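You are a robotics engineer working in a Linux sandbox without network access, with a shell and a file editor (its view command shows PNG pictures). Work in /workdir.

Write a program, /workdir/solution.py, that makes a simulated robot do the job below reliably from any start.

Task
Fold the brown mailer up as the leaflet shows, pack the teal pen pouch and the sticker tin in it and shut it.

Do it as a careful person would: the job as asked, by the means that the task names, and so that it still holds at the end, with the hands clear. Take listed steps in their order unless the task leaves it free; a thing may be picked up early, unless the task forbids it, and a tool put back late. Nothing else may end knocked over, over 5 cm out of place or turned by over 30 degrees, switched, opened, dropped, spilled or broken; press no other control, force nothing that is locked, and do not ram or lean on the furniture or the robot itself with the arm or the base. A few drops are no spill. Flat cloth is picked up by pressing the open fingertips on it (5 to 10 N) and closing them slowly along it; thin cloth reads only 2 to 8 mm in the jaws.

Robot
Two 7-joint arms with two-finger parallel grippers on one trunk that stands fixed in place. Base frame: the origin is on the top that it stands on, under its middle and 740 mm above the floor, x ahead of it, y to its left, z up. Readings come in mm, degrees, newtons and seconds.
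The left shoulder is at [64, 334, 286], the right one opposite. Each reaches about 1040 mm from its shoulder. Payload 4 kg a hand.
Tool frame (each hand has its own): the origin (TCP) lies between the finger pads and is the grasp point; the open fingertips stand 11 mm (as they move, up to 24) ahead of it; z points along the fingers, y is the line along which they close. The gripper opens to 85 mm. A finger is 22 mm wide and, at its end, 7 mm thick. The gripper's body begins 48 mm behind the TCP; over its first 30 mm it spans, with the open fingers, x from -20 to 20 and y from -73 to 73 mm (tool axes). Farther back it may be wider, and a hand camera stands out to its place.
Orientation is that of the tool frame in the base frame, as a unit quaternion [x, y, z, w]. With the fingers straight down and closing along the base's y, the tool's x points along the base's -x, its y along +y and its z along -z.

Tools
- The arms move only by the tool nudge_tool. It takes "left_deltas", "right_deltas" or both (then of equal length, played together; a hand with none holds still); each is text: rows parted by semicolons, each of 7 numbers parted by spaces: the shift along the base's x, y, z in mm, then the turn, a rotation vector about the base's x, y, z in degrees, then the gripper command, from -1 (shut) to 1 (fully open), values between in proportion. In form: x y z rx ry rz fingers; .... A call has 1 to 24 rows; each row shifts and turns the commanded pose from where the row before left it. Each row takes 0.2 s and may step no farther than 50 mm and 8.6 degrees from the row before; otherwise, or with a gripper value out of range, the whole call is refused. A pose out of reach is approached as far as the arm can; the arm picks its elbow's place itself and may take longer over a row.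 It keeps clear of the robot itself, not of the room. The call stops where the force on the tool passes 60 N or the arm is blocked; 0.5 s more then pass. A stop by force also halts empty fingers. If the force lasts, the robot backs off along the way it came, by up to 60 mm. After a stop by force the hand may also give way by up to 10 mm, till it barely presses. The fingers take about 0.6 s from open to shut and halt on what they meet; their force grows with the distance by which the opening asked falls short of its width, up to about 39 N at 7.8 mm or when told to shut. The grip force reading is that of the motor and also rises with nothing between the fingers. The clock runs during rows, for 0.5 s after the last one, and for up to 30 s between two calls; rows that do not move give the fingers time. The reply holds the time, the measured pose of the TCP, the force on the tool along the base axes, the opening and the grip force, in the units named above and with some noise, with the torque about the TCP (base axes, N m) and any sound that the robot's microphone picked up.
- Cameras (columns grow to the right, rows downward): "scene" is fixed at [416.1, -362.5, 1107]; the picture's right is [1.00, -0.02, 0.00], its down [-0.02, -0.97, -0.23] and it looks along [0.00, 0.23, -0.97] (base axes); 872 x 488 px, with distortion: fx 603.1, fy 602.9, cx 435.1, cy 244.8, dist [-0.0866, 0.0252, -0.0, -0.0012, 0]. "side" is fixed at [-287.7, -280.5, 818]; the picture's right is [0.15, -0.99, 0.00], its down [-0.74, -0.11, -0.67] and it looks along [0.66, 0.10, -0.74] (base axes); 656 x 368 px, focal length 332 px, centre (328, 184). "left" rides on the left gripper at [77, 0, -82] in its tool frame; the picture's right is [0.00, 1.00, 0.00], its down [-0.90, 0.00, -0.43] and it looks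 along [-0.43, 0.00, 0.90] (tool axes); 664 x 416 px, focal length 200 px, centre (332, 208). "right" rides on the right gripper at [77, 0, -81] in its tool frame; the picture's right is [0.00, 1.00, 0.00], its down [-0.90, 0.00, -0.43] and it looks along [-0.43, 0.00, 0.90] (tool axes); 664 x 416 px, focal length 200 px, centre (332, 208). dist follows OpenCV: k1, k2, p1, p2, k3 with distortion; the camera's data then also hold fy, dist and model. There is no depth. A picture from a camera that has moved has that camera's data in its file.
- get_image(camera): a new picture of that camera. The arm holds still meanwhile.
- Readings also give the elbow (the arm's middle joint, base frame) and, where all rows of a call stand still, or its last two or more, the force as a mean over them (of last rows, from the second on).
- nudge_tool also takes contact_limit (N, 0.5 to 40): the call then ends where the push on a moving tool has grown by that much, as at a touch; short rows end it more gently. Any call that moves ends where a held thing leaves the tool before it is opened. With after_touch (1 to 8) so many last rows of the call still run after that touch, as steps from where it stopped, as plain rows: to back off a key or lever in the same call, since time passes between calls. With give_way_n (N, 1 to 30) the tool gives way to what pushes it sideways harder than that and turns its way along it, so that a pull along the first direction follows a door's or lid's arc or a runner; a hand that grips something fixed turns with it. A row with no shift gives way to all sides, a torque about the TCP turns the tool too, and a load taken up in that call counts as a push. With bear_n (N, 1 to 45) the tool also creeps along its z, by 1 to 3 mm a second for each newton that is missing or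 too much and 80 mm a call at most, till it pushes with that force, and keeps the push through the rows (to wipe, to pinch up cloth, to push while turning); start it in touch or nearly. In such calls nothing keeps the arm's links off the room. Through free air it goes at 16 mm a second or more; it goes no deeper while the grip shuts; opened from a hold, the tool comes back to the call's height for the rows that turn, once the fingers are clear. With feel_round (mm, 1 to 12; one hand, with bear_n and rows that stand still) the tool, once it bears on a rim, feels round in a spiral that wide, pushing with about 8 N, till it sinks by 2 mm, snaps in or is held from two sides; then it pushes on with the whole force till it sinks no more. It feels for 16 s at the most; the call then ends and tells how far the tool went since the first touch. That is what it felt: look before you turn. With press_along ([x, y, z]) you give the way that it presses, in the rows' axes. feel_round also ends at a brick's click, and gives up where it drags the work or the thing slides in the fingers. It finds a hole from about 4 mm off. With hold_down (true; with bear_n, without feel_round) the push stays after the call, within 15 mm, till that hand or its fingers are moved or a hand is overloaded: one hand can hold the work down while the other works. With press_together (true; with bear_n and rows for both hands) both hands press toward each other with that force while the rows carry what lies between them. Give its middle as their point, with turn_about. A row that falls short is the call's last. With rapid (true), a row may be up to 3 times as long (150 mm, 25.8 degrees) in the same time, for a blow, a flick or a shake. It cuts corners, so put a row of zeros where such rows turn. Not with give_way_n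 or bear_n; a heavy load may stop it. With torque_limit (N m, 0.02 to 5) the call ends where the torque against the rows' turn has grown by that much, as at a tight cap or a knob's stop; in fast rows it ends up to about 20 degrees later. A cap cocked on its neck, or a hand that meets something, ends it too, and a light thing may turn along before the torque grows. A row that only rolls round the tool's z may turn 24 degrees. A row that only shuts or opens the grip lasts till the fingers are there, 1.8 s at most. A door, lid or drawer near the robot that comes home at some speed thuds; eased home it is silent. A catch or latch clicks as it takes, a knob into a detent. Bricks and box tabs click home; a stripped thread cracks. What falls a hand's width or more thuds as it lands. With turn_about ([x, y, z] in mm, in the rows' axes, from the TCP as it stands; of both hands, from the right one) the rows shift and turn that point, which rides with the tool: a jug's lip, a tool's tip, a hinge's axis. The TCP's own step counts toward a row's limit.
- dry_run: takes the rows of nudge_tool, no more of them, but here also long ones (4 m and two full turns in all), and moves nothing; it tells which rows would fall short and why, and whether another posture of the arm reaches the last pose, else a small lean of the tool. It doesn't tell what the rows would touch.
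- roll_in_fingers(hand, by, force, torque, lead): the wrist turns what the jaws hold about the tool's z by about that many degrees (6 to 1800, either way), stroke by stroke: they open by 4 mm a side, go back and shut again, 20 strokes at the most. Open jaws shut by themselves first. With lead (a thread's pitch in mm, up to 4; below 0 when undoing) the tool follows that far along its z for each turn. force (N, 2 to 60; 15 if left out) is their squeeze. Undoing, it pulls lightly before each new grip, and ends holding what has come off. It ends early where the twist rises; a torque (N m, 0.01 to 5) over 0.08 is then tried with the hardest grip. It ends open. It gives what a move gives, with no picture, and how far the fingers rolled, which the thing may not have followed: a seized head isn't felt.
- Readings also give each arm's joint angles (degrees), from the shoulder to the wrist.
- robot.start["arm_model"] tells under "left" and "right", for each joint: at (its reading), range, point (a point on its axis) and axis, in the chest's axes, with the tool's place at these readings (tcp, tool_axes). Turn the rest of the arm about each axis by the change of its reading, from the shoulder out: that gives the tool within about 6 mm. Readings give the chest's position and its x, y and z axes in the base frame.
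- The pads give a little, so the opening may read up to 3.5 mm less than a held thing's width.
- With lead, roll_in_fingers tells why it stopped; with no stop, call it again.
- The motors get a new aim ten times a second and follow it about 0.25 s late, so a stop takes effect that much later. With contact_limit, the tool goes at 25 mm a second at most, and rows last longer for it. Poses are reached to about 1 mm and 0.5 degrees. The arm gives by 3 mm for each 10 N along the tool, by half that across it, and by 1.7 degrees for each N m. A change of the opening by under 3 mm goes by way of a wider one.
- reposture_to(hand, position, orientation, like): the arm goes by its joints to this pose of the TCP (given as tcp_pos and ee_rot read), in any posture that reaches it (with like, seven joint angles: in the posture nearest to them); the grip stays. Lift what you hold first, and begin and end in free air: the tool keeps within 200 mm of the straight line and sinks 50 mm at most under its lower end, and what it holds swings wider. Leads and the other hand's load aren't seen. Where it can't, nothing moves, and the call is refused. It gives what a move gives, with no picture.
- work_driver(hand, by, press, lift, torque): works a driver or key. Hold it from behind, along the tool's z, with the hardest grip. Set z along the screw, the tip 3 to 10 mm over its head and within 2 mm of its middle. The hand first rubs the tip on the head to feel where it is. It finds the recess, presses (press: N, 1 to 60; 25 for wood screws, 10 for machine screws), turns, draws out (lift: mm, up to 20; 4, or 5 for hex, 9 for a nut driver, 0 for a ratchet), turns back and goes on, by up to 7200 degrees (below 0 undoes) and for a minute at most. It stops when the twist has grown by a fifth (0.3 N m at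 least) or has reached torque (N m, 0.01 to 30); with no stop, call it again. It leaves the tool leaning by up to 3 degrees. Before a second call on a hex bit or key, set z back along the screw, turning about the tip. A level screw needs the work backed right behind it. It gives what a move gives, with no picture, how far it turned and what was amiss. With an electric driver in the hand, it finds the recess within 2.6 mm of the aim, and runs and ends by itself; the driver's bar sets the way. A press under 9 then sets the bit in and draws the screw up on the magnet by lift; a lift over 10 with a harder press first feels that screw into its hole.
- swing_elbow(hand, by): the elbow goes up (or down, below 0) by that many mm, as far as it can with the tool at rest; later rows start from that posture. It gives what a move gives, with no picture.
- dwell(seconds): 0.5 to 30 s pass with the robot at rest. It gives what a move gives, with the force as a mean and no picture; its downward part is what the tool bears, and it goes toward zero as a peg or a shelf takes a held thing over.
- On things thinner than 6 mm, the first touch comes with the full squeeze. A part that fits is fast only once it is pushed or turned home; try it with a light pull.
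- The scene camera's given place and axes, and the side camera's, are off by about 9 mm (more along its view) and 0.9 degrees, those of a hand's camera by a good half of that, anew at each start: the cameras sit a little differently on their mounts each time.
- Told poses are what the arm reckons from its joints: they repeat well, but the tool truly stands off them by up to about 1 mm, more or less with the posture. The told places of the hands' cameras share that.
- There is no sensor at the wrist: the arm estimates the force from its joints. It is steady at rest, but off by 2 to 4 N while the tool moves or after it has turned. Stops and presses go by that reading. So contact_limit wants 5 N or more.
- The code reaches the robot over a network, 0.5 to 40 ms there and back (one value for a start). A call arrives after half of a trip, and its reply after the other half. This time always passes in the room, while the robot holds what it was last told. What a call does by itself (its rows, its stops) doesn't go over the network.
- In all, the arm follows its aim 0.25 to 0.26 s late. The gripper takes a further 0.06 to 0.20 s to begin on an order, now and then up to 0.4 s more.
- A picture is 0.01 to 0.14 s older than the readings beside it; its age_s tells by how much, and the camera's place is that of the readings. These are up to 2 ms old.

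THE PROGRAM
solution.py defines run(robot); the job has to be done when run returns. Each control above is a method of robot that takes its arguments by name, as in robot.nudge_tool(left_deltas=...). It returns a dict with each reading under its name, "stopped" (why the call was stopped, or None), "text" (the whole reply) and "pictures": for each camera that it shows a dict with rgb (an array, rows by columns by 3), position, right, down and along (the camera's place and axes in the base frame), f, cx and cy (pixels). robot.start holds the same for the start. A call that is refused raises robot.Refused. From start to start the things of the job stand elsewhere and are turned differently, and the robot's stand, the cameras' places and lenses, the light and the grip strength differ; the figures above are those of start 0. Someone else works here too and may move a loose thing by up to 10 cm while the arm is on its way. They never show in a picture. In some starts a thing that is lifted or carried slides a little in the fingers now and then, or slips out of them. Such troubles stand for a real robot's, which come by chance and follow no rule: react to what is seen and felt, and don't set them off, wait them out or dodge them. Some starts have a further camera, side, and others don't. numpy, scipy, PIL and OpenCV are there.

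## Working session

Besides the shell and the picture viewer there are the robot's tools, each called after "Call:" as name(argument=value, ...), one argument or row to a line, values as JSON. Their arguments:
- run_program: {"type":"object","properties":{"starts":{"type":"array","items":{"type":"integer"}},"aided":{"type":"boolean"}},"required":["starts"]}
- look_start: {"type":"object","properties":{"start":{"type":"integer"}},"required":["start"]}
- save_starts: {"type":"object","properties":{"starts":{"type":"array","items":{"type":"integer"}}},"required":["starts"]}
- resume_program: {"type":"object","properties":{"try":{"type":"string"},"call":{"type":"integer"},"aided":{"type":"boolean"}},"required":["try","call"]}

Start 0 reads:
clock: 0.0
left_tcp_pos: [375.7, 12.6, 239.8]
left_ee_rot: [0.001, 1.0, 0.0, 0.0]
left_wrist_force: [0.0, 0.0, 0.0]
left_torque: [0.0, 0.0, 0.0]
left_width: 85.1
left_grip_force: 0.1
left_joint angles: [42.0, 22.5, -4.3, 91.2, 1.8, 66.4, 133.4]
left_elbow: [183.0, 226.8, 674.9]
right_tcp_pos: [405.4, -473.1, 323.2]
right_ee_rot: [0.0, 1.0, 0.0, 0.0]
right_wrist_force: [0.0, 0.0, 0.0]
right_torque: [0.0, 0.0, 0.0]
right_width: 85.1
right_grip_force: 0.0
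right_joint angles: [16.1, 10.8, 47.3, 94.6, -8.1, 78.1, -147.6]
right_elbow: [141.8, -313.9, 698.1]
chest position: [0.2, -0.0, 285.8]
chest axes: [[1.0, -0.0004, 0.0], [0.0004, 1.0, 0.0], [0.0, 0.0, 1.0]]
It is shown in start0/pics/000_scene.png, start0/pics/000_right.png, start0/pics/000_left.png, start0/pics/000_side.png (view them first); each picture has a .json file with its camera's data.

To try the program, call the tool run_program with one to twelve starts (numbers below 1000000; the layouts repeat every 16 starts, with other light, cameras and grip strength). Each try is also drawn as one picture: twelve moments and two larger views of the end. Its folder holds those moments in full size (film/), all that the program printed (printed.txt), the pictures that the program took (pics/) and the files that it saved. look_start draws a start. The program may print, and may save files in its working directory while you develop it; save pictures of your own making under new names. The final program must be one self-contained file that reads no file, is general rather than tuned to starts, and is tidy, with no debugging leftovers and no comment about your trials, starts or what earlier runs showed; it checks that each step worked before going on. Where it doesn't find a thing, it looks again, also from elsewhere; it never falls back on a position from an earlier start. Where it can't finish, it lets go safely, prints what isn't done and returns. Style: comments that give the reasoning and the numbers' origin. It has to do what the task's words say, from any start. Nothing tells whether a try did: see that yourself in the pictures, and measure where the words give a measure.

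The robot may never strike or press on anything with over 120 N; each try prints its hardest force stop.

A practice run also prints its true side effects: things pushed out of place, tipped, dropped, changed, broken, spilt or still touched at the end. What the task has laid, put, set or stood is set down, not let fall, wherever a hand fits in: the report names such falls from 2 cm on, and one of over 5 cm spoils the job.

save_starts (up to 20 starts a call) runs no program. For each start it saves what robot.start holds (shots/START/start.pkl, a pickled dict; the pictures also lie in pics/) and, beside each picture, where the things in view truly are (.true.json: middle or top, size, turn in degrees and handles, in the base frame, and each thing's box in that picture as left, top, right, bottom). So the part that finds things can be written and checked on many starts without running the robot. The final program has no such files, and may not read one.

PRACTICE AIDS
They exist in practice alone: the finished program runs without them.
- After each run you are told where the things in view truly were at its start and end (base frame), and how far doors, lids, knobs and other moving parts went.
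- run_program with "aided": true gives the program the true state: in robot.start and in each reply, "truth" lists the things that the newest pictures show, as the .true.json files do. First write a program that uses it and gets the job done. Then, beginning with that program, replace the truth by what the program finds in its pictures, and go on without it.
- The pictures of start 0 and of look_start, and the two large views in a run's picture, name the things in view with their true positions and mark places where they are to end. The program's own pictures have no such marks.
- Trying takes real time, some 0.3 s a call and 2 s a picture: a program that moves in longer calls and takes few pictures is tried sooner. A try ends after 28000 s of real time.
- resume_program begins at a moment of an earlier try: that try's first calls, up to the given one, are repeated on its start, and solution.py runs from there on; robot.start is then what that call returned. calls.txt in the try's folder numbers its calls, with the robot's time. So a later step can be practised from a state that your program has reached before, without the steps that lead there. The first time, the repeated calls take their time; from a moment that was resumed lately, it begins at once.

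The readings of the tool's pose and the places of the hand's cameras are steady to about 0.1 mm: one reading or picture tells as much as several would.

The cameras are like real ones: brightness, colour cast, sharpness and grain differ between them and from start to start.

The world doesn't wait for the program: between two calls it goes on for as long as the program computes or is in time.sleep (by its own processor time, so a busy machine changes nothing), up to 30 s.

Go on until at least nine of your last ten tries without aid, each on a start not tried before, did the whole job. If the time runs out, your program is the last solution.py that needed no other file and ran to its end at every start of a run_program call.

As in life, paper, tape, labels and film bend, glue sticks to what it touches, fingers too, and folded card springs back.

```bash
cd /workdir; ls -laR . | head -60; cat start0/pics/*.json; nproc; free -g; python3 -V; pip list 2>/dev/null
```

```text
.:
total 16
drwxr-xr-x  4 agent agent 4096 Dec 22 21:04 .
drwxr-xr-x 22 root  root  4096 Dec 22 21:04 ..
drwxr-xr-x  2 agent agent 4096 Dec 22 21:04 pics
drwxr-xr-x  3 agent agent 4096 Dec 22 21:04 start0

./pics:
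total 8
drwxr-xr-x 2 agent agent 4096 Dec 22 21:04 .
drwxr-xr-x 4 agent agent 4096 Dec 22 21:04 ..

./start0:
total 12
drwxr-xr-x 3 agent agent 4096 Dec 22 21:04 .
drwxr-xr-x 4 agent agent 4096 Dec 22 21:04 ..
drwxr-xr-x 2 agent agent 4096 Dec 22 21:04 pics

./start0/pics:
total 1732
drwxr-xr-x 2 agent agent   4096 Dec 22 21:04 .
drwxr-xr-x 3 agent agent   4096 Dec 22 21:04 ..
-rw-r--r-- 1 agent agent    190 Jan  1  1970 000_left.json
-rw-r--r-- 1 agent agent 428041 Jan  1  1970 000_left.png
-rw-r--r-- 1 agent agent    195 Jan  1  1970 000_right.json
-rw-r--r-- 1 agent agent 440354 Jan  1  1970 000_right.png
-rw-r--r-- 1 agent agent    274 Jan  1  1970 000_scene.json
-rw-r--r-- 1 agent agent 508967 Jan  1  1970 000_scene.png
-rw-r--r-- 1 agent agent    197 Jan  1  1970 000_side.json
-rw-r--r-- 1 agent agent 362853 Jan  1  1970 000_side.png
{"position": [298.3, 12.6, 321.3], "right": [0.0021, 1.0, 0.0001], "down": [0.9032, -0.002, 0.4294], "along": [0.4294, -0.0008, -0.9032], "f": 200.3, "cx": 332.0, "cy": 208.0, "age_s": 0.03}{"position": [328.0, -473.7, 405.1], "right": [0.0009, 1.0, -0.0003], "down": [0.9031, -0.0007, 0.4295], "along": [0.4295, -0.0006, -0.9031], "f": 200.3, "cx": 332.0, "cy": 208.0, "age_s": 0.032}{"position": [416.1, -362.5, 1107.0], "right": [0.9998, -0.0182, 0.0], "down": [-0.0177, -0.9732, -0.2294], "along": [0.0042, 0.2294, -0.9733], "f": 603.1, "cx": 435.1, "cy": 244.8, "fy": 602.9, "dist": [-0.0866, 0.0252, -0.0, -0.0012, 0], "model": "radial", "age_s": 0.083}{"position": [-287.7, -280.5, 818.0], "right": [0.1452, -0.9894, 0.0], "down": [-0.7367, -0.1081, -0.6675], "along": [0.6604, 0.0969, -0.7446], "f": 332.4, "cx": 328.0, "cy": 184.0, "age_s": 0.089}2
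               total        used        free      shared  buff/cache   available
Mem:               3           0           3           0           0           3
Swap:              0           0           0
Python 3.13.15
```

View /workdir/start0/pics/000_scene.png

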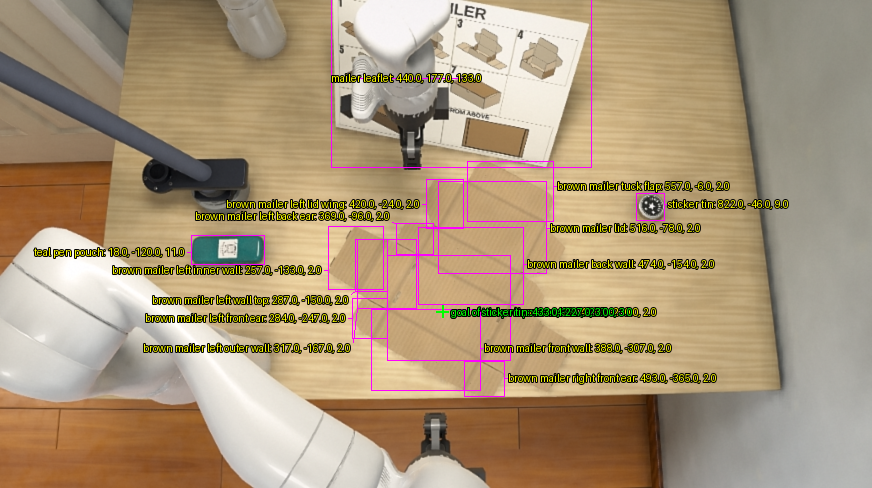

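View /workdir/start0/pics/000_right.png

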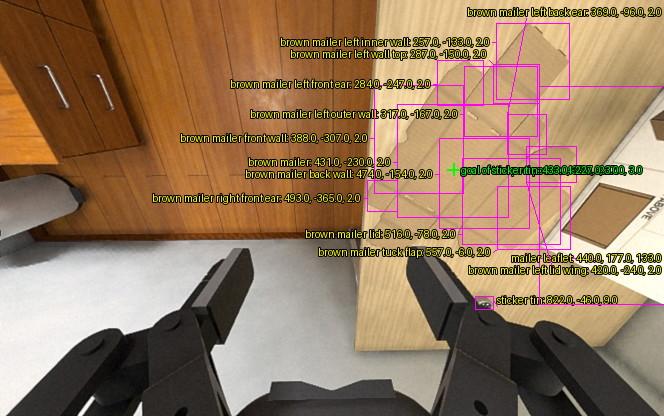

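View /workdir/start0/pics/000_left.png

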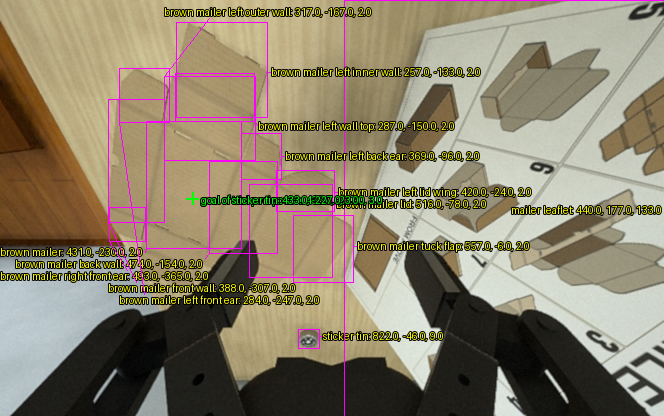

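View /workdir/start0/pics/000_side.png

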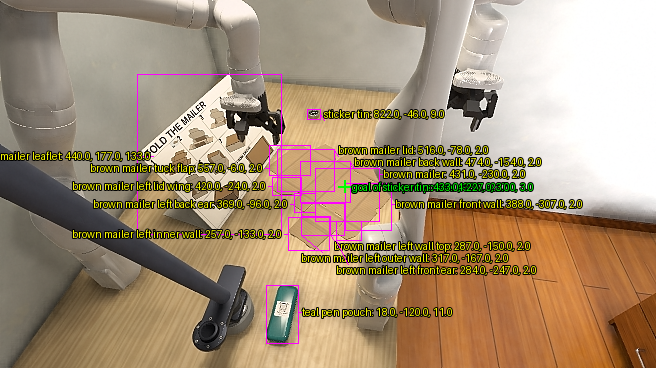

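Call:
save_starts(
  starts=[0,1,2,3,4,5,6,7,8,9,10,11,12,13,14,15],
)

```text
shots/0: start.pkl, pics/000_scene.true.json, pics/000_right.true.json, pics/000_left.true.json, pics/000_side.true.json
shots/1: start.pkl, pics/000_scene.true.json, pics/000_right.true.json, pics/000_left.true.json, pics/000_side.true.json
shots/2: start.pkl, pics/000_scene.true.json, pics/000_right.true.json, pics/000_left.true.json, pics/000_side.true.json
shots/3: start.pkl, pics/000_scene.true.json, pics/000_right.true.json, pics/000_left.true.json, pics/000_side.true.json
shots/4: start.pkl, pics/000_scene.true.json, pics/000_right.true.json, pics/000_left.true.json, pics/000_side.true.json
shots/5: start.pkl, pics/000_scene.true.json, pics/000_right.true.json, pics/000_left.true.json, pics/000_side.true.json
shots/6: start.pkl, pics/000_scene.true.json, pics/000_right.true.json, pics/000_left.true.json, pics/000_side.true.json
shots/7: start.pkl, pics/000_scene.true.json, pics/000_right.true.json, pics/000_left.true.json, pics/000_side.true.json
shots/8: start.pkl, pics/000_scene.true.json, pics/000_right.true.json, pics/000_left.true.json, pics/000_side.true.json
shots/9: start.pkl, pics/000_scene.true.json, pics/000_right.true.json, pics/000_left.true.json, pics/000_side.true.json
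shots/10: start.pkl, pics/000_scene.true.json, pics/000_right.true.json, pics/000_left.true.json, pics/000_side.true.json
shots/11: start.pkl, pics/000_scene.true.json, pics/000_right.true.json, pics/000_left.true.json, pics/000_side.true.json
shots/12: start.pkl, pics/000_scene.true.json, pics/000_right.true.json, pics/000_left.true.json, pics/000_side.true.json
shots/13: start.pkl, pics/000_scene.true.json, pics/000_right.true.json, pics/000_left.true.json, pics/000_side.true.json
shots/14: start.pkl, pics/000_scene.true.json, pics/000_right.true.json, pics/000_left.true.json, pics/000_side.true.json
shots/15: start.pkl, pics/000_scene.true.json, pics/000_right.true.json, pics/000_left.true.json, pics/000_side.true.json
```

```bash
cd /workdir; ls shots/0 shots/0/pics; cat shots/0/pics/000_scene.true.json; echo; python3 -c "
import pickle
d=pickle.load(open('shots/0/start.pkl','rb'))
for k,v in d.items():
    if k=='pictures':
        for c,p in v.items(): print(c,{a:(b if a!='rgb' else b.shape) for a,b in p.items()})
    else: print(k,repr(v))
"; python3 -c "
import pkgutil
print([m.name for m in pkgutil.iter_modules() if 'site-packages' in str(m.module_finder)])"; which gcc g++ cc
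```

```text
shots/0:
pics
start.pkl

shots/0/pics:
000_left.json
000_left.png
000_left.true.json
000_right.json
000_right.png
000_right.true.json
000_scene.json
000_scene.png
000_scene.true.json
000_side.json
000_side.png
000_side.true.json
{"time_s": 0.0, "things": [{"name": "brown mailer", "centre": [431.0, -230.0, 2.0], "size": [196.0, 113.0, 3.0], "yaw": -29.0, "tilt": 0, "foot_top_z": [0.0, 3.0], "box": [387, 255, 510, 360]}, {"name": "teal pen pouch", "centre": [18.0, -120.0, 11.0], "size": [52.0, 135.0, 22.0], "yaw": 90.0, "tilt": 0, "foot_top_z": [0.0, 22.0], "box": [191, 235, 264, 264]}, {"name": "brown mailer inside", "top": [433.0, -227.0, 3.0], "size": [152.0, 86.0], "yaw": -29.0}, {"name": "sticker tin", "centre": [822.0, -46.0, 9.0], "size": [50.0, 50.0, 17.0], "yaw": 119.0, "tilt": 0, "foot_top_z": [0.0, 17.0], "box": [636, 193, 664, 220]}, {"name": "mailer leaflet", "centre": [440.0, 177.0, 133.0], "size": [420.0, 193.0, 265.0], "yaw": -12.0, "tilt": 0, "foot_top_z": [0.0, 265.0], "box": [331, -10, 591, 167]}, {"name": "brown mailer left lid wing", "centre": [420.0, -24.0, 2.0], "handles": [[406.0, -3.0, 2.0]], "moves": "turns", "axis": [0.49, 0.87, 0.0], "pivot": [440.0, -37.0, 2.0], "now": 0.0, "shut_open": [90.0, 0.0], "box": [426, 179, 463, 228]}, {"name": "brown mailer left back ear", "centre": [369.0, -96.0, 2.0], "handles": [[350.0, -90.0, 2.0]], "moves": "turns", "axis": [0.49, 0.87, 0.0], "pivot": [392.0, -107.0, 2.0], "now": 0.0, "shut_open": [90.0, 0.0], "box": [396, 223, 433, 254]}, {"name": "brown mailer lid", "centre": [516.0, -78.0, 2.0], "moves": "turns", "axis": [0.87, -0.49, 0.0], "pivot": [489.0, -126.0, 2.0], "now": -0.0, "shut_open": [90.0, 0.0], "box": [438, 181, 546, 273]}, {"name": "brown mailer tuck flap", "centre": [557.0, -6.0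, 2.0], "handles": [[567.0, 11.0, 2.0]], "moves": "turns", "axis": [0.87, -0.49, 0.0], "pivot": [543.0, -31.0, 2.0], "now": -0.0, "shut_open": [90.0, 0.0], "box": [467, 161, 553, 221]}, {"name": "brown mailer left wall top", "centre": [287.0, -150.0, 2.0], "moves": "turns", "axis": [0.49, 0.87, 0.0], "pivot": [290.0, -151.0, 2.0], "now": 0.0, "shut_open": [90.0, 0.0], "box": [355, 239, 387, 291]}, {"name": "brown mailer left inner wall", "centre": [257.0, -133.0, 2.0], "handles": [[237.0, -122.0, 2.0]], "moves": "turns", "axis": [0.49, 0.87, 0.0], "pivot": [284.0, -148.0, 2.0], "now": 0.0, "shut_open": [90.0, 0.0], "box": [328, 226, 383, 289]}, {"name": "brown mailer left outer wall", "centre": [317.0, -167.0, 2.0], "moves": "turns", "axis": [0.49, 0.87, 0.0], "pivot": [345.0, -182.0, 2.0], "now": -0.0, "shut_open": [90.0, 0.0], "box": [357, 239, 416, 308]}, {"name": "brown mailer back wall", "centre": [474.0, -154.0, 2.0], "moves": "turns", "axis": [0.87, -0.49, 0.0], "pivot": [458.0, -181.0, 2.0], "now": -0.0, "shut_open": [90.0, 0.0], "box": [418, 227, 523, 304]}, {"name": "brown mailer right front ear", "centre": [493.0, -365.0, 2.0], "handles": [[512.0, -371.0, 2.0]], "moves": "turns", "axis": [-0.49, -0.87, 0.0], "pivot": [470.0, -354.0, 2.0], "now": -0.0, "shut_open": [90.0, 0.0], "box": [464, 361, 504, 396]}, {"name": "brown mailer front wall", "centre": [388.0, -307.0, 2.0], "moves": "turns", "axis": [-0.87, 0.49, 0.0], "pivot": [403.0, -280.0, 2.0], "now": 0.0, "shut_open": [90.0, 0.0], "box": [371, 309, 480, 390]}, {"name": "brown mailer left front ear", "centre": [284.0, -247.0, 2.0], "handles": [[269.0, -234.0, 2.0]], "moves": "turns", "axis": [0.49, 0.87, 0.0], "pivot": [305.0, -261.0, 2.0], "now": -0.0, "shut_open": [90.0, 0.0], "box": [352, 298, 387, 338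]}]}
stopped None
text 'clock: 0.0\nleft_tcp_pos: [375.7, 12.6, 239.8]\nleft_ee_rot: [0.001, 1.0, 0.0, 0.0]\nleft_wrist_force: [0.0, 0.0, 0.0]\nleft_torque: [0.0, 0.0, 0.0]\nleft_width: 85.1\nleft_grip_force: 0.1\nleft_joint angles: [42.0, 22.5, -4.3, 91.2, 1.8, 66.4, 133.4]\nleft_elbow: [183.0, 226.8, 674.9]\nright_tcp_pos: [405.4, -473.1, 323.2]\nright_ee_rot: [0.0, 1.0, 0.0, 0.0]\nright_wrist_force: [0.0, 0.0, 0.0]\nright_torque: [0.0, 0.0, 0.0]\nright_width: 85.1\nright_grip_force: 0.0\nright_joint angles: [16.1, 10.8, 47.3, 94.6, -8.1, 78.1, -147.6]\nright_elbow: [141.8, -313.9, 698.1]\nchest position: [0.2, -0.0, 285.8]\nchest axes: [[1.0, -0.0004, 0.0], [0.0004, 1.0, 0.0], [0.0, 0.0, 1.0]]'
clock 0.0
left_tcp_pos [375.7, 12.6, 239.8]
left_ee_rot [0.001, 1.0, 0.0, 0.0]
left_wrist_force [0.0, 0.0, 0.0]
left_torque [0.0, 0.0, 0.0]
left_width 85.1
left_grip_force 0.1
left_joint angles [42.0, 22.5, -4.3, 91.2, 1.8, 66.4, 133.4]
left_elbow [183.0, 226.8, 674.9]
right_tcp_pos [405.4, -473.1, 323.2]
right_ee_rot [0.0, 1.0, 0.0, 0.0]
right_wrist_force [0.0, 0.0, 0.0]
right_torque [0.0, 0.0, 0.0]
right_width 85.1
right_grip_force 0.0
right_joint angles [16.1, 10.8, 47.3, 94.6, -8.1, 78.1, -147.6]
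right_elbow [141.8, -313.9, 698.1]
chest position [0.2, -0.0, 285.8]
chest axes [[1.0, -0.0004, 0.0], [0.0004, 1.0, 0.0], [0.0, 0.0, 1.0]]
scene {'position': array([ 416.1, -362.5, 1107. ]), 'right': array([ 0.9998, -0.0182,  0.    ]), 'down': array([-0.0177, -0.9732, -0.2294]), 'along': array([ 0.0042,  0.2294, -0.9733]), 'f': 603.1, 'cx': 435.1, 'cy': 244.8, 'fy': 602.9, 'dist': array([-0.0866,  0.0252, -0.    , -0.0012,  0.    ]), 'model': 'radial', 'age_s': 0.083, 'rgb': (488, 872, 3)}
right {'position': array([ 328. , -473.7,  405.1]), 'right': array([ 9.e-04,  1.e+00, -3.e-04]), 'down': array([ 9.031e-01, -7.000e-04,  4.295e-01]), 'along': array([ 4.295e-01, -6.000e-04, -9.031e-01]), 'f': 200.3, 'cx': 332.0, 'cy': 208.0, 'age_s': 0.032, 'rgb': (416, 664, 3)}
left {'position': array([298.3,  12.6, 321.3]), 'right': array([2.1e-03, 1.0e+00, 1.0e-04]), 'down': array([ 0.9032, -0.002 ,  0.4294]), 'along': array([ 4.294e-01, -8.000e-04, -9.032e-01]), 'f': 200.3, 'cx': 332.0, 'cy': 208.0, 'age_s': 0.03, 'rgb': (416, 664, 3)}
side {'position': array([-287.7, -280.5,  818. ]), 'right': array([ 0.1452, -0.9894,  0.    ]), 'down': array([-0.7367, -0.1081, -0.6675]), 'along': array([ 0.6604,  0.0969, -0.7446]), 'f': 332.4, 'cx': 328.0, 'cy': 184.0, 'age_s': 0.089, 'rgb': (368, 656, 3)}
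arm_model {'left': {'at': [41.98, 22.47, -4.27, 91.22, 1.79, 66.38, 133.4], 'range': [[-175.0, 175.0], [-126.0, 126.0], [-175.0, 175.0], [2.0, 145.0], [-175.0, 175.0], [-117.0, 117.0], [-175.0, 175.0]], 'point': [[60.0, 330.0, -128.3], [63.6, 334.0, 0.0], [127.6, 284.9, 194.4], [182.8, 226.7, 389.0], [309.4, 83.5, 305.7], [375.9, 12.8, 263.2], [375.8, 12.7, 95.8]], 'axis': [[0.0, 0.0, -1.0], [0.6689, 0.7434, 0.0], [0.2841, -0.2557, 0.9241], [0.7182, 0.6953, -0.0284], [0.629, -0.6661, -0.4007], [0.7271, 0.6866, 0.0001], [0.0001, 0.0001, -1.0]], 'slides': [False, False, False, False, False, False, False], 'tcp': [375.8, 12.7, -46.3], 'tool_axes': [[-1.0, 0.0007, -0.0001], [0.0007, 1.0, 0.0001], [0.0001, 0.0001, -1.0]]}, 'right': {'at': [16.08, 10.79, 47.28, 94.59, -8.07, 78.14, -147.62], 'range': [[-175.0, 175.0], [-126.0, 126.0], [-175.0, 175.0], [2.0, 145.0], [-175.0, 175.0], [-117.0, 117.0], [-175.0, 175.0]], 'point': [[60.0, -330.0, -128.3], [61.5, -335.2, 0.0], [101.1, -330.4, 206.7], [142.2, -314.0, 412.5], [317.7, -417.8, 368.8], [405.4, -473.1, 347.1], [405.5, -473.0, 179.6]], 'axis': [[0.0, 0.0, 1.0], [-0.277, 0.9609, 0.0], [-0.1799, -0.0519, -0.9823], [0.5055, 0.8518, -0.1375], [-0.8268, 0.5238, 0.2052], [0.5352, 0.8448, -0.0001], [-0.0002, 0.0002, 1.0]], 'slides': [False, False, False, False, False, False, False], 'tcp': [405.5, -473.0, 37.6], 'tool_axes': [[-1.0, -0.0004, -0.0002], [-0.0004, 1.0, -0.0002], [0.0002, -0.0002, -1.0]]}}
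['OpenGL', 'PIL', 'absl', 'etils', 'fsspec', 'glfw', 'importlib_resources', 'mujoco', 'numpy', 'scipy', 'typing_extensions', 'zipp']which: no gcc in (/usr/local/sbin:/usr/local/bin:/usr/sbin:/usr/bin:/sbin:/bin)
which: no g++ in (/usr/local/sbin:/usr/local/bin:/usr/sbin:/usr/bin:/sbin:/bin)
which: no cc in (/usr/local/sbin:/usr/local/bin:/usr/sbin:/usr/bin:/sbin:/bin)
```

```bash
cd /workdir; mkdir -p v; python3 -c "
from PIL import Image
for k in range(2):
    im=Image.new('RGB',(872*2,488*4))
    for i in range(8):
        im.paste(Image.open(f'shots/{i+8*k}/pics/000_scene.png'),(872*(i%2),488*(i//2)))
    im.save(f'v/all{k}.png')
"
```

```text
(no output)
```

View /workdir/v/all0.png

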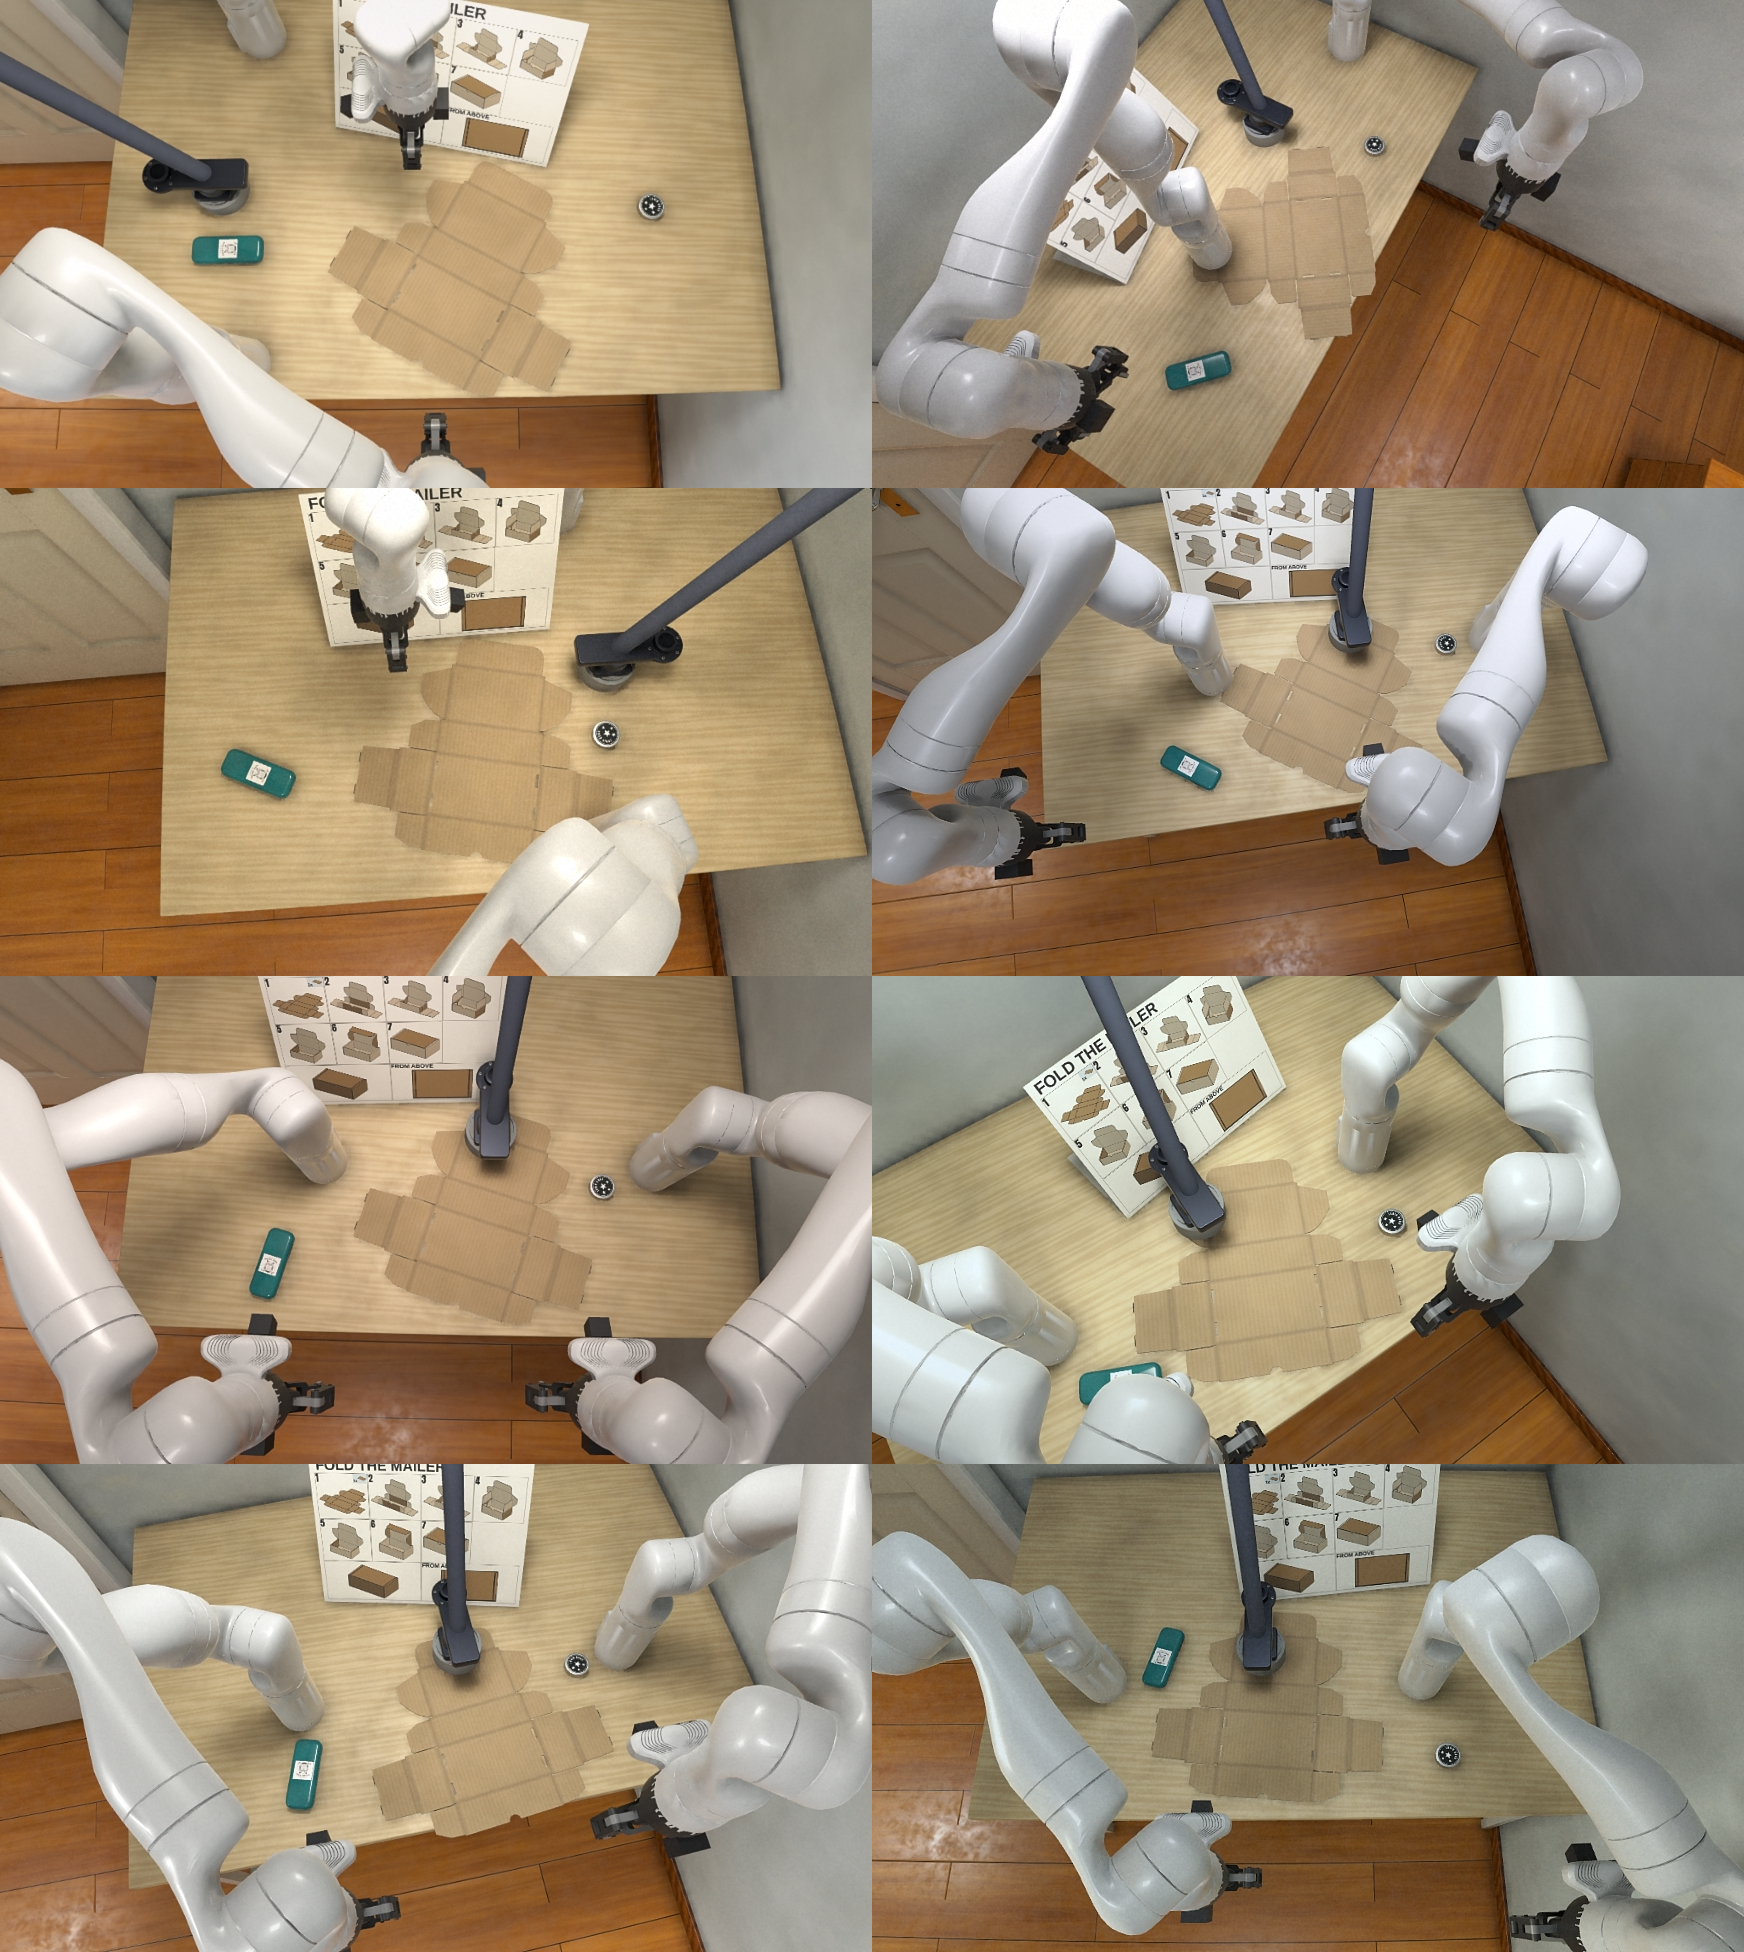

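View /workdir/v/all1.png

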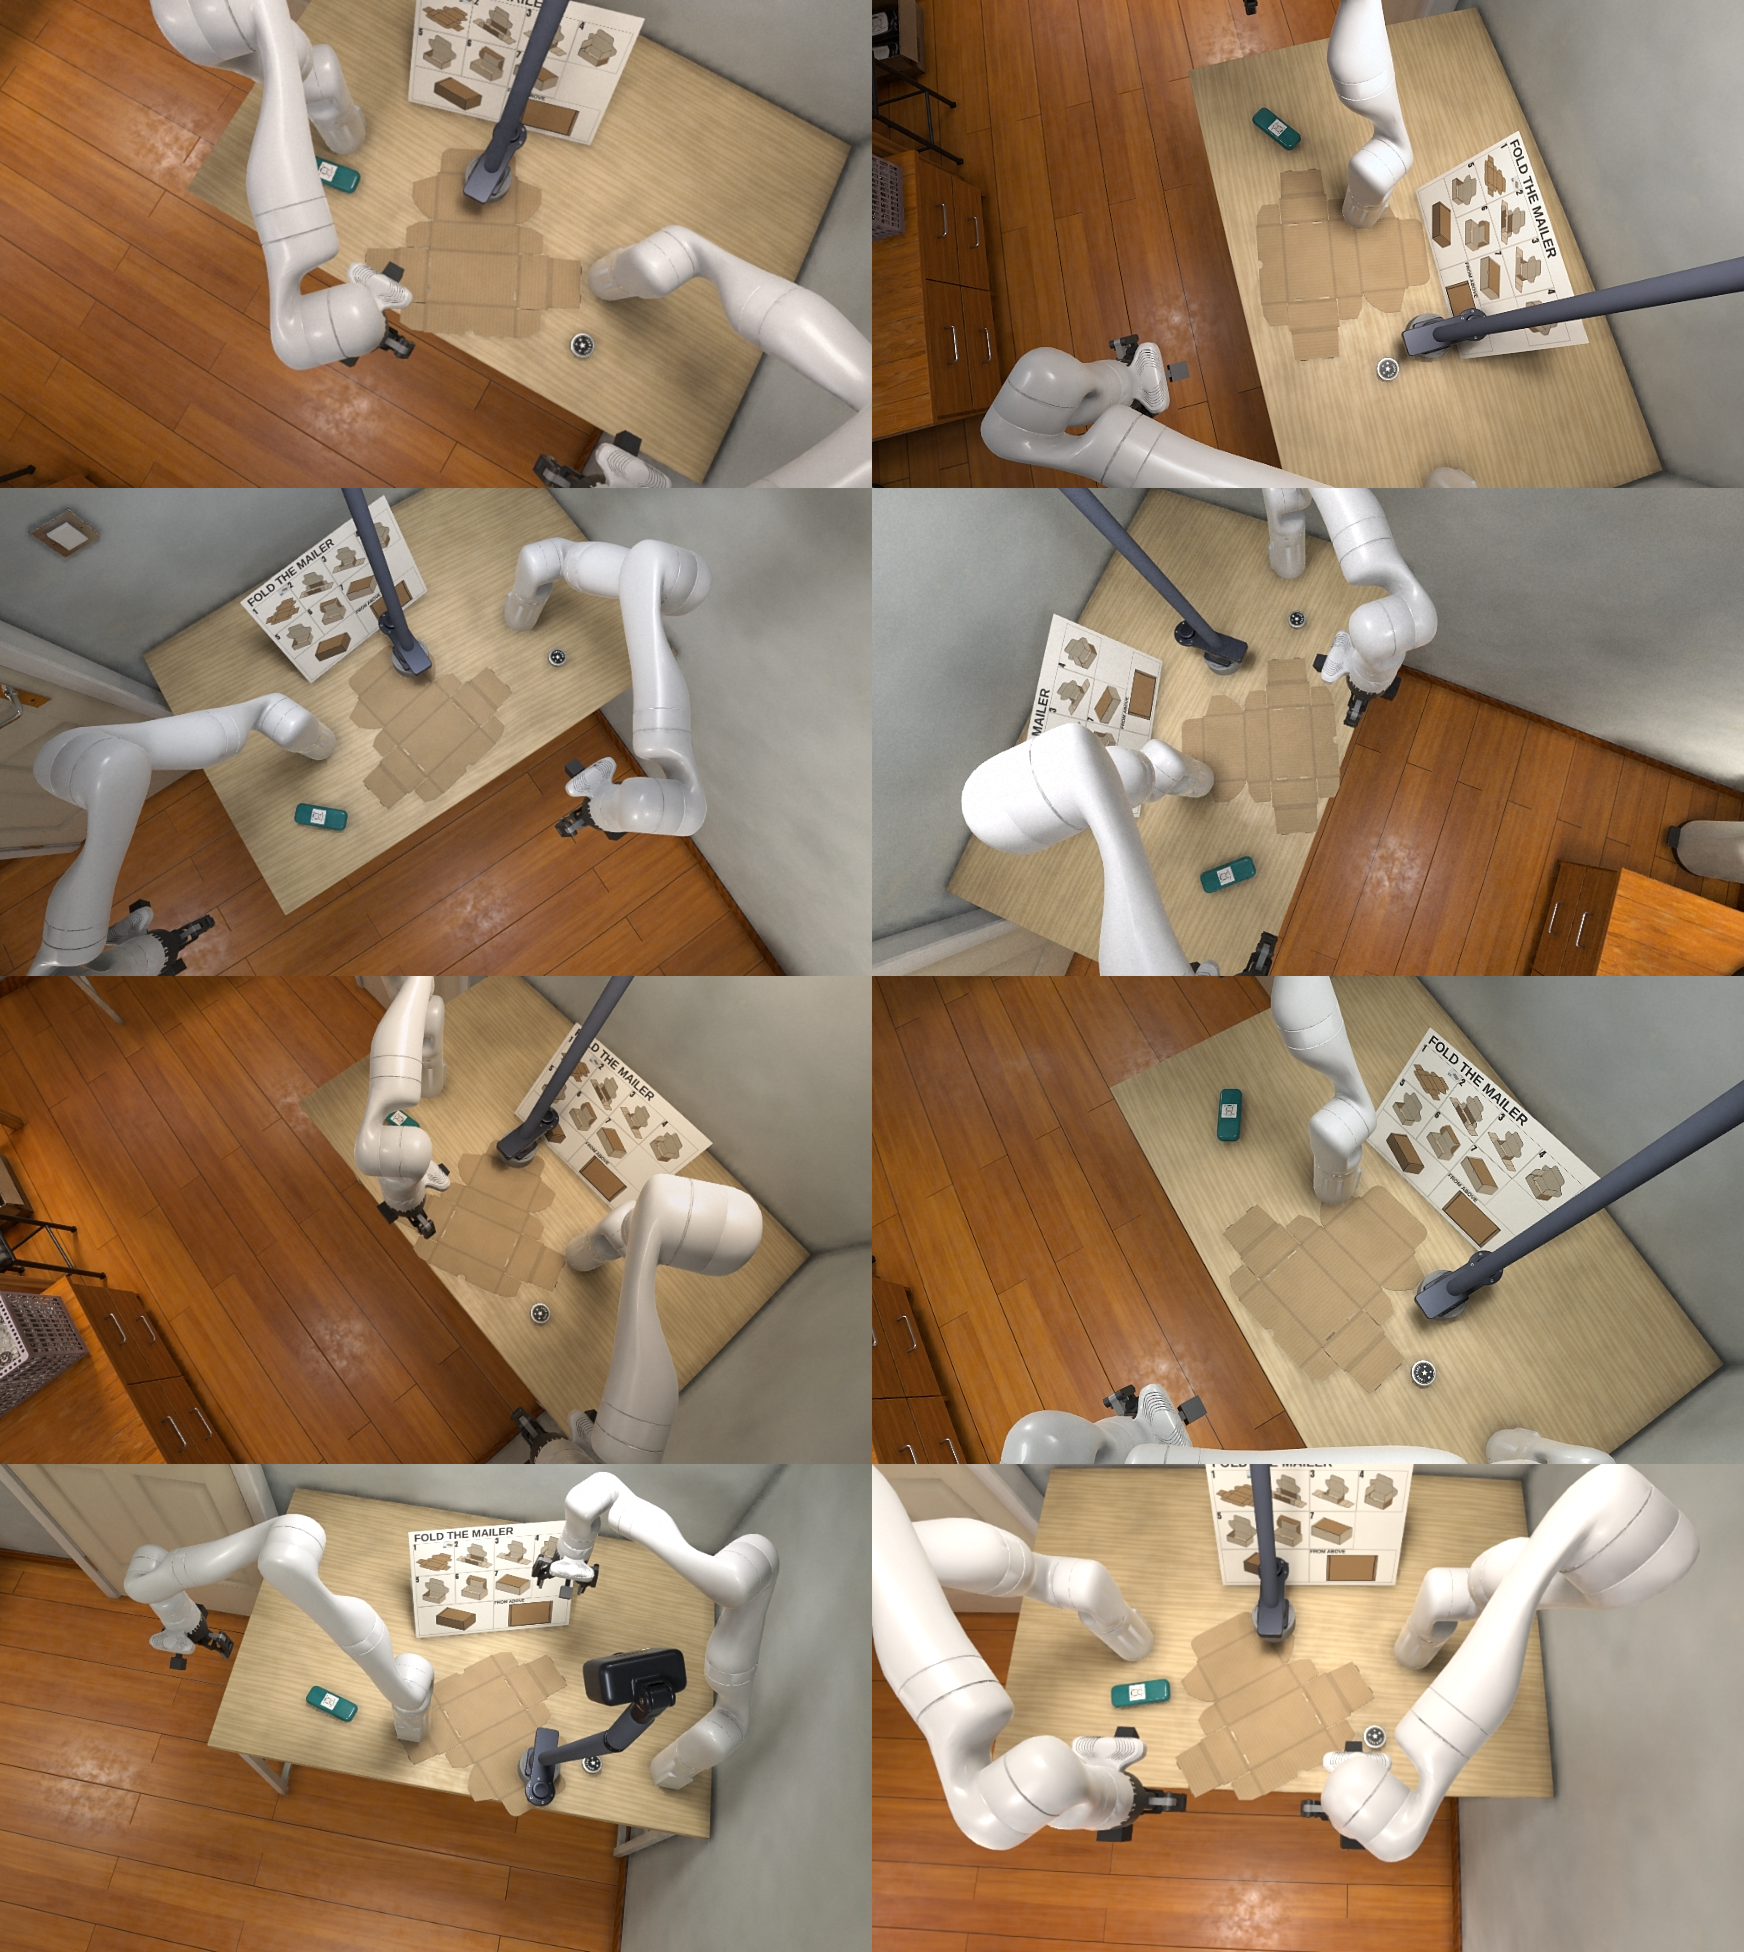

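```bash
cd /workdir; python3 -c "import cv2; print(cv2.__version__)"; python3 -c "import mujoco; print(mujoco.__version__)"; python3 -c "
import json,glob,pickle
for s in range(16):
    T={}
    for f in glob.glob(f'shots/{s}/pics/*.true.json'):
        for t in json.load(open(f))['things']: T[t['name']]=t
    d=pickle.load(open(f'shots/{s}/start.pkl','rb'))
    print(s, d['left_tcp_pos'],d['right_tcp_pos'],d['chest position'],d['chest axes'][0],list(d['pictures']), d['pictures']['scene']['position'])
    for n,t in T.items():
        if 'moves' not in t: print('   ',n,t.get('centre',t.get('top')),t['size'],t['yaw'])
"
```

```text
4.12.0
3.10.0
0 [375.7, 12.6, 239.8] [405.4, -473.1, 323.2] [0.2, -0.0, 285.8] [1.0, -0.0004, 0.0] ['scene', 'right', 'left', 'side'] [ 416.1 -362.5 1107. ]
    brown mailer [431.0, -230.0, 2.0] [196.0, 113.0, 3.0] -29.0
    teal pen pouch [18.0, -120.0, 11.0] [52.0, 135.0, 22.0] 90.0
    brown mailer inside [433.0, -227.0, 3.0] [152.0, 86.0] -29.0
    sticker tin [822.0, -46.0, 9.0] [50.0, 50.0, 17.0] 119.0
    mailer leaflet [440.0, 177.0, 133.0] [420.0, 193.0, 265.0] -12.0
1 [536.5, -82.3, 302.8] [167.7, -662.4, 342.3] [0.1, 0.1, 285.9] [1.0, 0.0, 0.0] ['scene', 'right', 'left', 'side'] [ 436.9 -520.5 1054.6]
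    brown mailer [252.0, -183.0, 2.0] [196.0, 113.0, 3.0] 125.0
    teal pen pouch [182.0, -568.0, 11.0] [52.0, 135.0, 22.0] -44.0
    brown mailer inside [249.0, -186.0, 3.0] [152.0, 86.0] 125.0
    sticker tin [260.0, 86.0, 9.0] [50.0, 50.0, 17.0] 59.0
2 [470.7, 587.0, 241.2] [375.8, 5.2, 238.8] [0.1, -0.0, 285.7] [1.0, 0.0, 0.0] ['scene', 'right', 'left', 'side'] [ 350.1  365.7 1057. ]
    brown mailer [248.0, 216.0, 2.0] [196.0, 113.0, 3.0] 168.0
    teal pen pouch [652.0, 155.0, 11.0] [52.0, 135.0, 22.0] -116.0
    brown mailer inside [247.0, 213.0, 3.0] [152.0, 86.0] 168.0
    sticker tin [17.0, 133.0, 9.0] [50.0, 50.0, 17.0] 137.0
    mailer leaflet [304.0, -178.0, 133.0] [420.0, 193.0, 265.0] -180.0
3 [453.3, -78.5, 342.8] [401.2, -575.0, 290.3] [0.1, 0.0, 285.8] [1.0, 0.0, 0.0] ['scene', 'right', 'left', 'side'] [ 466.6 -189.8 1048.8]
    brown mailer [206.0, -102.0, 2.0] [196.0, 113.0, 3.0] 56.0
    teal pen pouch [265.0, -399.0, 11.0] [52.0, 135.0, 22.0] -36.0
    brown mailer inside [203.0, -100.0, 3.0] [152.0, 86.0] 56.0
    sticker tin [62.0, 220.0, 9.0] [50.0, 50.0, 17.0] -25.0
4 [452.0, 86.8, 318.4] [456.3, -295.3, 333.9] [-0.1, -0.1, 285.7] [1.0, -0.0002, 0.0] ['scene', 'right', 'left', 'side'] [ 352.2 -101.3 1039.5]
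    brown mailer [227.0, -31.0, 2.0] [196.0, 113.0, 3.0] 73.0
    teal pen pouch [267.0, -419.0, 11.0] [52.0, 135.0, 22.0] 74.0
    brown mailer inside [223.0, -30.0, 3.0] [152.0, 86.0] 73.0
    sticker tin [101.0, 224.0, 9.0] [50.0, 50.0, 17.0] -22.0
5 [423.5, 179.4, 266.3] [422.2, -182.0, 315.9] [0.0, 0.1, 285.9] [1.0, -0.0002, 0.0] ['scene', 'right', 'left', 'side'] [ 488.6 -105.7 1002.4]
    brown mailer [215.0, 11.0, 2.0] [196.0, 113.0, 3.0] 65.0
    teal pen pouch [196.0, -263.0, 11.0] [52.0, 135.0, 22.0] 156.0
    brown mailer inside [211.0, 13.0, 3.0] [152.0, 86.0] 65.0
    sticker tin [214.0, 285.0, 9.0] [50.0, 50.0, 17.0] -171.0
6 [441.0, 129.7, 322.9] [477.7, -257.9, 273.8] [0.1, 0.1, 285.7] [1.0, 0.0, 0.0] ['scene', 'right', 'left', 'side'] [ 500.  -141.9  983.4]
    brown mailer [241.0, 21.0, 2.0] [196.0, 113.0, 3.0] 95.0
    teal pen pouch [196.0, -338.0, 11.0] [52.0, 135.0, 22.0] -106.0
    brown mailer inside [237.0, 21.0, 3.0] [152.0, 86.0] 95.0
    sticker tin [80.0, 234.0, 9.0] [50.0, 50.0, 17.0] -87.0
7 [523.5, 422.1, 290.2] [457.9, -42.9, 244.0] [0.1, 0.1, 285.6] [1.0, 0.0, 0.0] ['scene', 'right', 'left', 'side'] [ 474.5  109.6 1058.8]
    brown mailer [186.0, 14.0, 2.0] [196.0, 113.0, 3.0] 86.0
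    teal pen pouch [8.0, -208.0, 11.0] [52.0, 135.0, 22.0] 74.0
    brown mailer inside [182.0, 14.0, 3.0] [152.0, 86.0] 86.0
    sticker tin [226.0, 372.0, 9.0] [50.0, 50.0, 17.0] -145.0
8 [417.1, 348.1, 329.7] [375.2, -22.6, 288.1] [-0.2, -0.1, 285.8] [1.0, -0.0002, 0.0] ['scene', 'right', 'left', 'side'] [ 322.7   74.3 1103.8]
    brown mailer [202.0, 75.0, 2.0] [196.0, 113.0, 3.0] 116.0
    teal pen pouch [155.0, -310.0, 11.0] [52.0, 135.0, 22.0] 9.0
    brown mailer inside [198.0, 73.0, 3.0] [152.0, 86.0] 116.0
    sticker tin [214.0, 342.0, 9.0] [50.0, 50.0, 17.0] -158.0
9 [539.2, -62.8, 304.3] [209.1, -781.7, 277.1] [-0.1, -0.1, 285.8] [1.0, -0.0002, 0.0] ['scene', 'right', 'left', 'side'] [ 274.1  -56.1 1051.6]
    brown mailer [217.0, -244.0, 2.0] [196.0, 113.0, 3.0] 80.0
    teal pen pouch [206.0, -594.0, 11.0] [52.0, 135.0, 22.0] -146.0
    brown mailer inside [213.0, -244.0, 3.0] [152.0, 86.0] 80.0
    sticker tin [109.0, 46.0, 9.0] [50.0, 50.0, 17.0] -131.0
10 [538.5, 72.9, 320.2] [324.3, -712.9, 272.8] [-0.1, -0.0, 285.7] [1.0, -0.0002, 0.0] ['scene', 'right', 'left', 'side'] [ 393.1 -158.1 1204.6]
    brown mailer [220.0, -52.0, 2.0] [196.0, 113.0, 3.0] 100.0
    teal pen pouch [231.0, -424.0, 11.0] [52.0, 135.0, 22.0] -42.0
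    brown mailer inside [216.0, -53.0, 3.0] [152.0, 86.0] 100.0
    sticker tin [217.0, 341.0, 9.0] [50.0, 50.0, 17.0] -146.0
11 [371.6, -58.4, 280.7] [367.5, -573.1, 342.2] [0.0, -0.0, 285.8] [1.0, -0.0002, 0.0] ['scene', 'right', 'left', 'side'] [ 354.  -305.5 1061.7]
    brown mailer [254.0, -154.0, 2.0] [196.0, 113.0, 3.0] 115.0
    teal pen pouch [228.0, -517.0, 11.0] [52.0, 135.0, 22.0] -48.0
    brown mailer inside [250.0, -155.0, 3.0] [152.0, 86.0] 115.0
    sticker tin [145.0, 171.0, 9.0] [50.0, 50.0, 17.0] 133.0
12 [461.5, 502.8, 287.4] [375.5, 19.1, 245.5] [0.0, 0.1, 285.8] [1.0, -0.0002, 0.0] ['scene', 'right', 'left', 'side'] [ 467.2  248.9 1073.2]
    brown mailer [244.0, 123.0, 2.0] [196.0, 113.0, 3.0] 116.0
    teal pen pouch [200.0, -290.0, 11.0] [52.0, 135.0, 22.0] -169.0
    brown mailer inside [240.0, 121.0, 3.0] [152.0, 86.0] 116.0
    sticker tin [254.0, 371.0, 9.0] [50.0, 50.0, 17.0] -120.0
13 [541.9, -42.2, 331.9] [70.0, -804.9, 263.9] [-0.1, 0.1, 285.9] [1.0, -0.0002, 0.0] ['scene', 'right', 'left', 'side'] [ 324.8   -8.9 1066.3]
    brown mailer [232.0, -146.0, 2.0] [196.0, 113.0, 3.0] 102.0
    teal pen pouch [177.0, -606.0, 11.0] [52.0, 135.0, 22.0] -32.0
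    brown mailer inside [228.0, -147.0, 3.0] [152.0, 86.0] 102.0
    sticker tin [120.0, 110.0, 9.0] [50.0, 50.0, 17.0] 75.0
14 [64.3, 801.5, 238.3] [374.6, 34.0, 253.5] [0.0, 0.0, 285.6] [1.0, 0.0, 0.0] ['scene', 'right', 'left', 'side'] [-430.7  189.8 1447.1]
    brown mailer [138.0, 160.0, 2.0] [196.0, 113.0, 3.0] 129.0
    teal pen pouch [72.0, 545.0, 11.0] [52.0, 135.0, 22.0] 164.0
    brown mailer inside [135.0, 157.0, 3.0] [152.0, 86.0] 129.0
    sticker tin [37.0, -133.0, 9.0] [50.0, 50.0, 17.0] -142.0
    mailer leaflet [454.0, 195.0, 133.0] [420.0, 193.0, 265.0] -73.0
15 [433.8, 154.4, 254.3] [431.4, -157.4, 306.6] [-0.1, -0.1, 285.6] [1.0, 0.0, 0.0] ['scene', 'right', 'left', 'side'] [ 447.3   91.6 1008.2]
    brown mailer [253.0, 16.0, 2.0] [196.0, 113.0, 3.0] 121.0
    teal pen pouch [186.0, -298.0, 11.0] [52.0, 135.0, 22.0] 10.0
    brown mailer inside [250.0, 13.0, 3.0] [152.0, 86.0] 121.0
    sticker tin [270.0, 236.0, 9.0] [50.0, 50.0, 17.0] 99.0
```

```bash
cd /workdir; python3 -c "
from PIL import Image
im=Image.open('shots/13/pics/000_scene.png').rotate(42,center=(610,170),resample=Image.BICUBIC).crop((480,70,740,270)).resize((1300,1000),Image.LANCZOS); im.save('v/a.png')
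im=Image.open('shots/0/pics/000_scene.png').crop((310,150,590,410)).resize((1120,1040),Image.LANCZOS); im.save('v/b.png')
"
```

```text
(no output)
```

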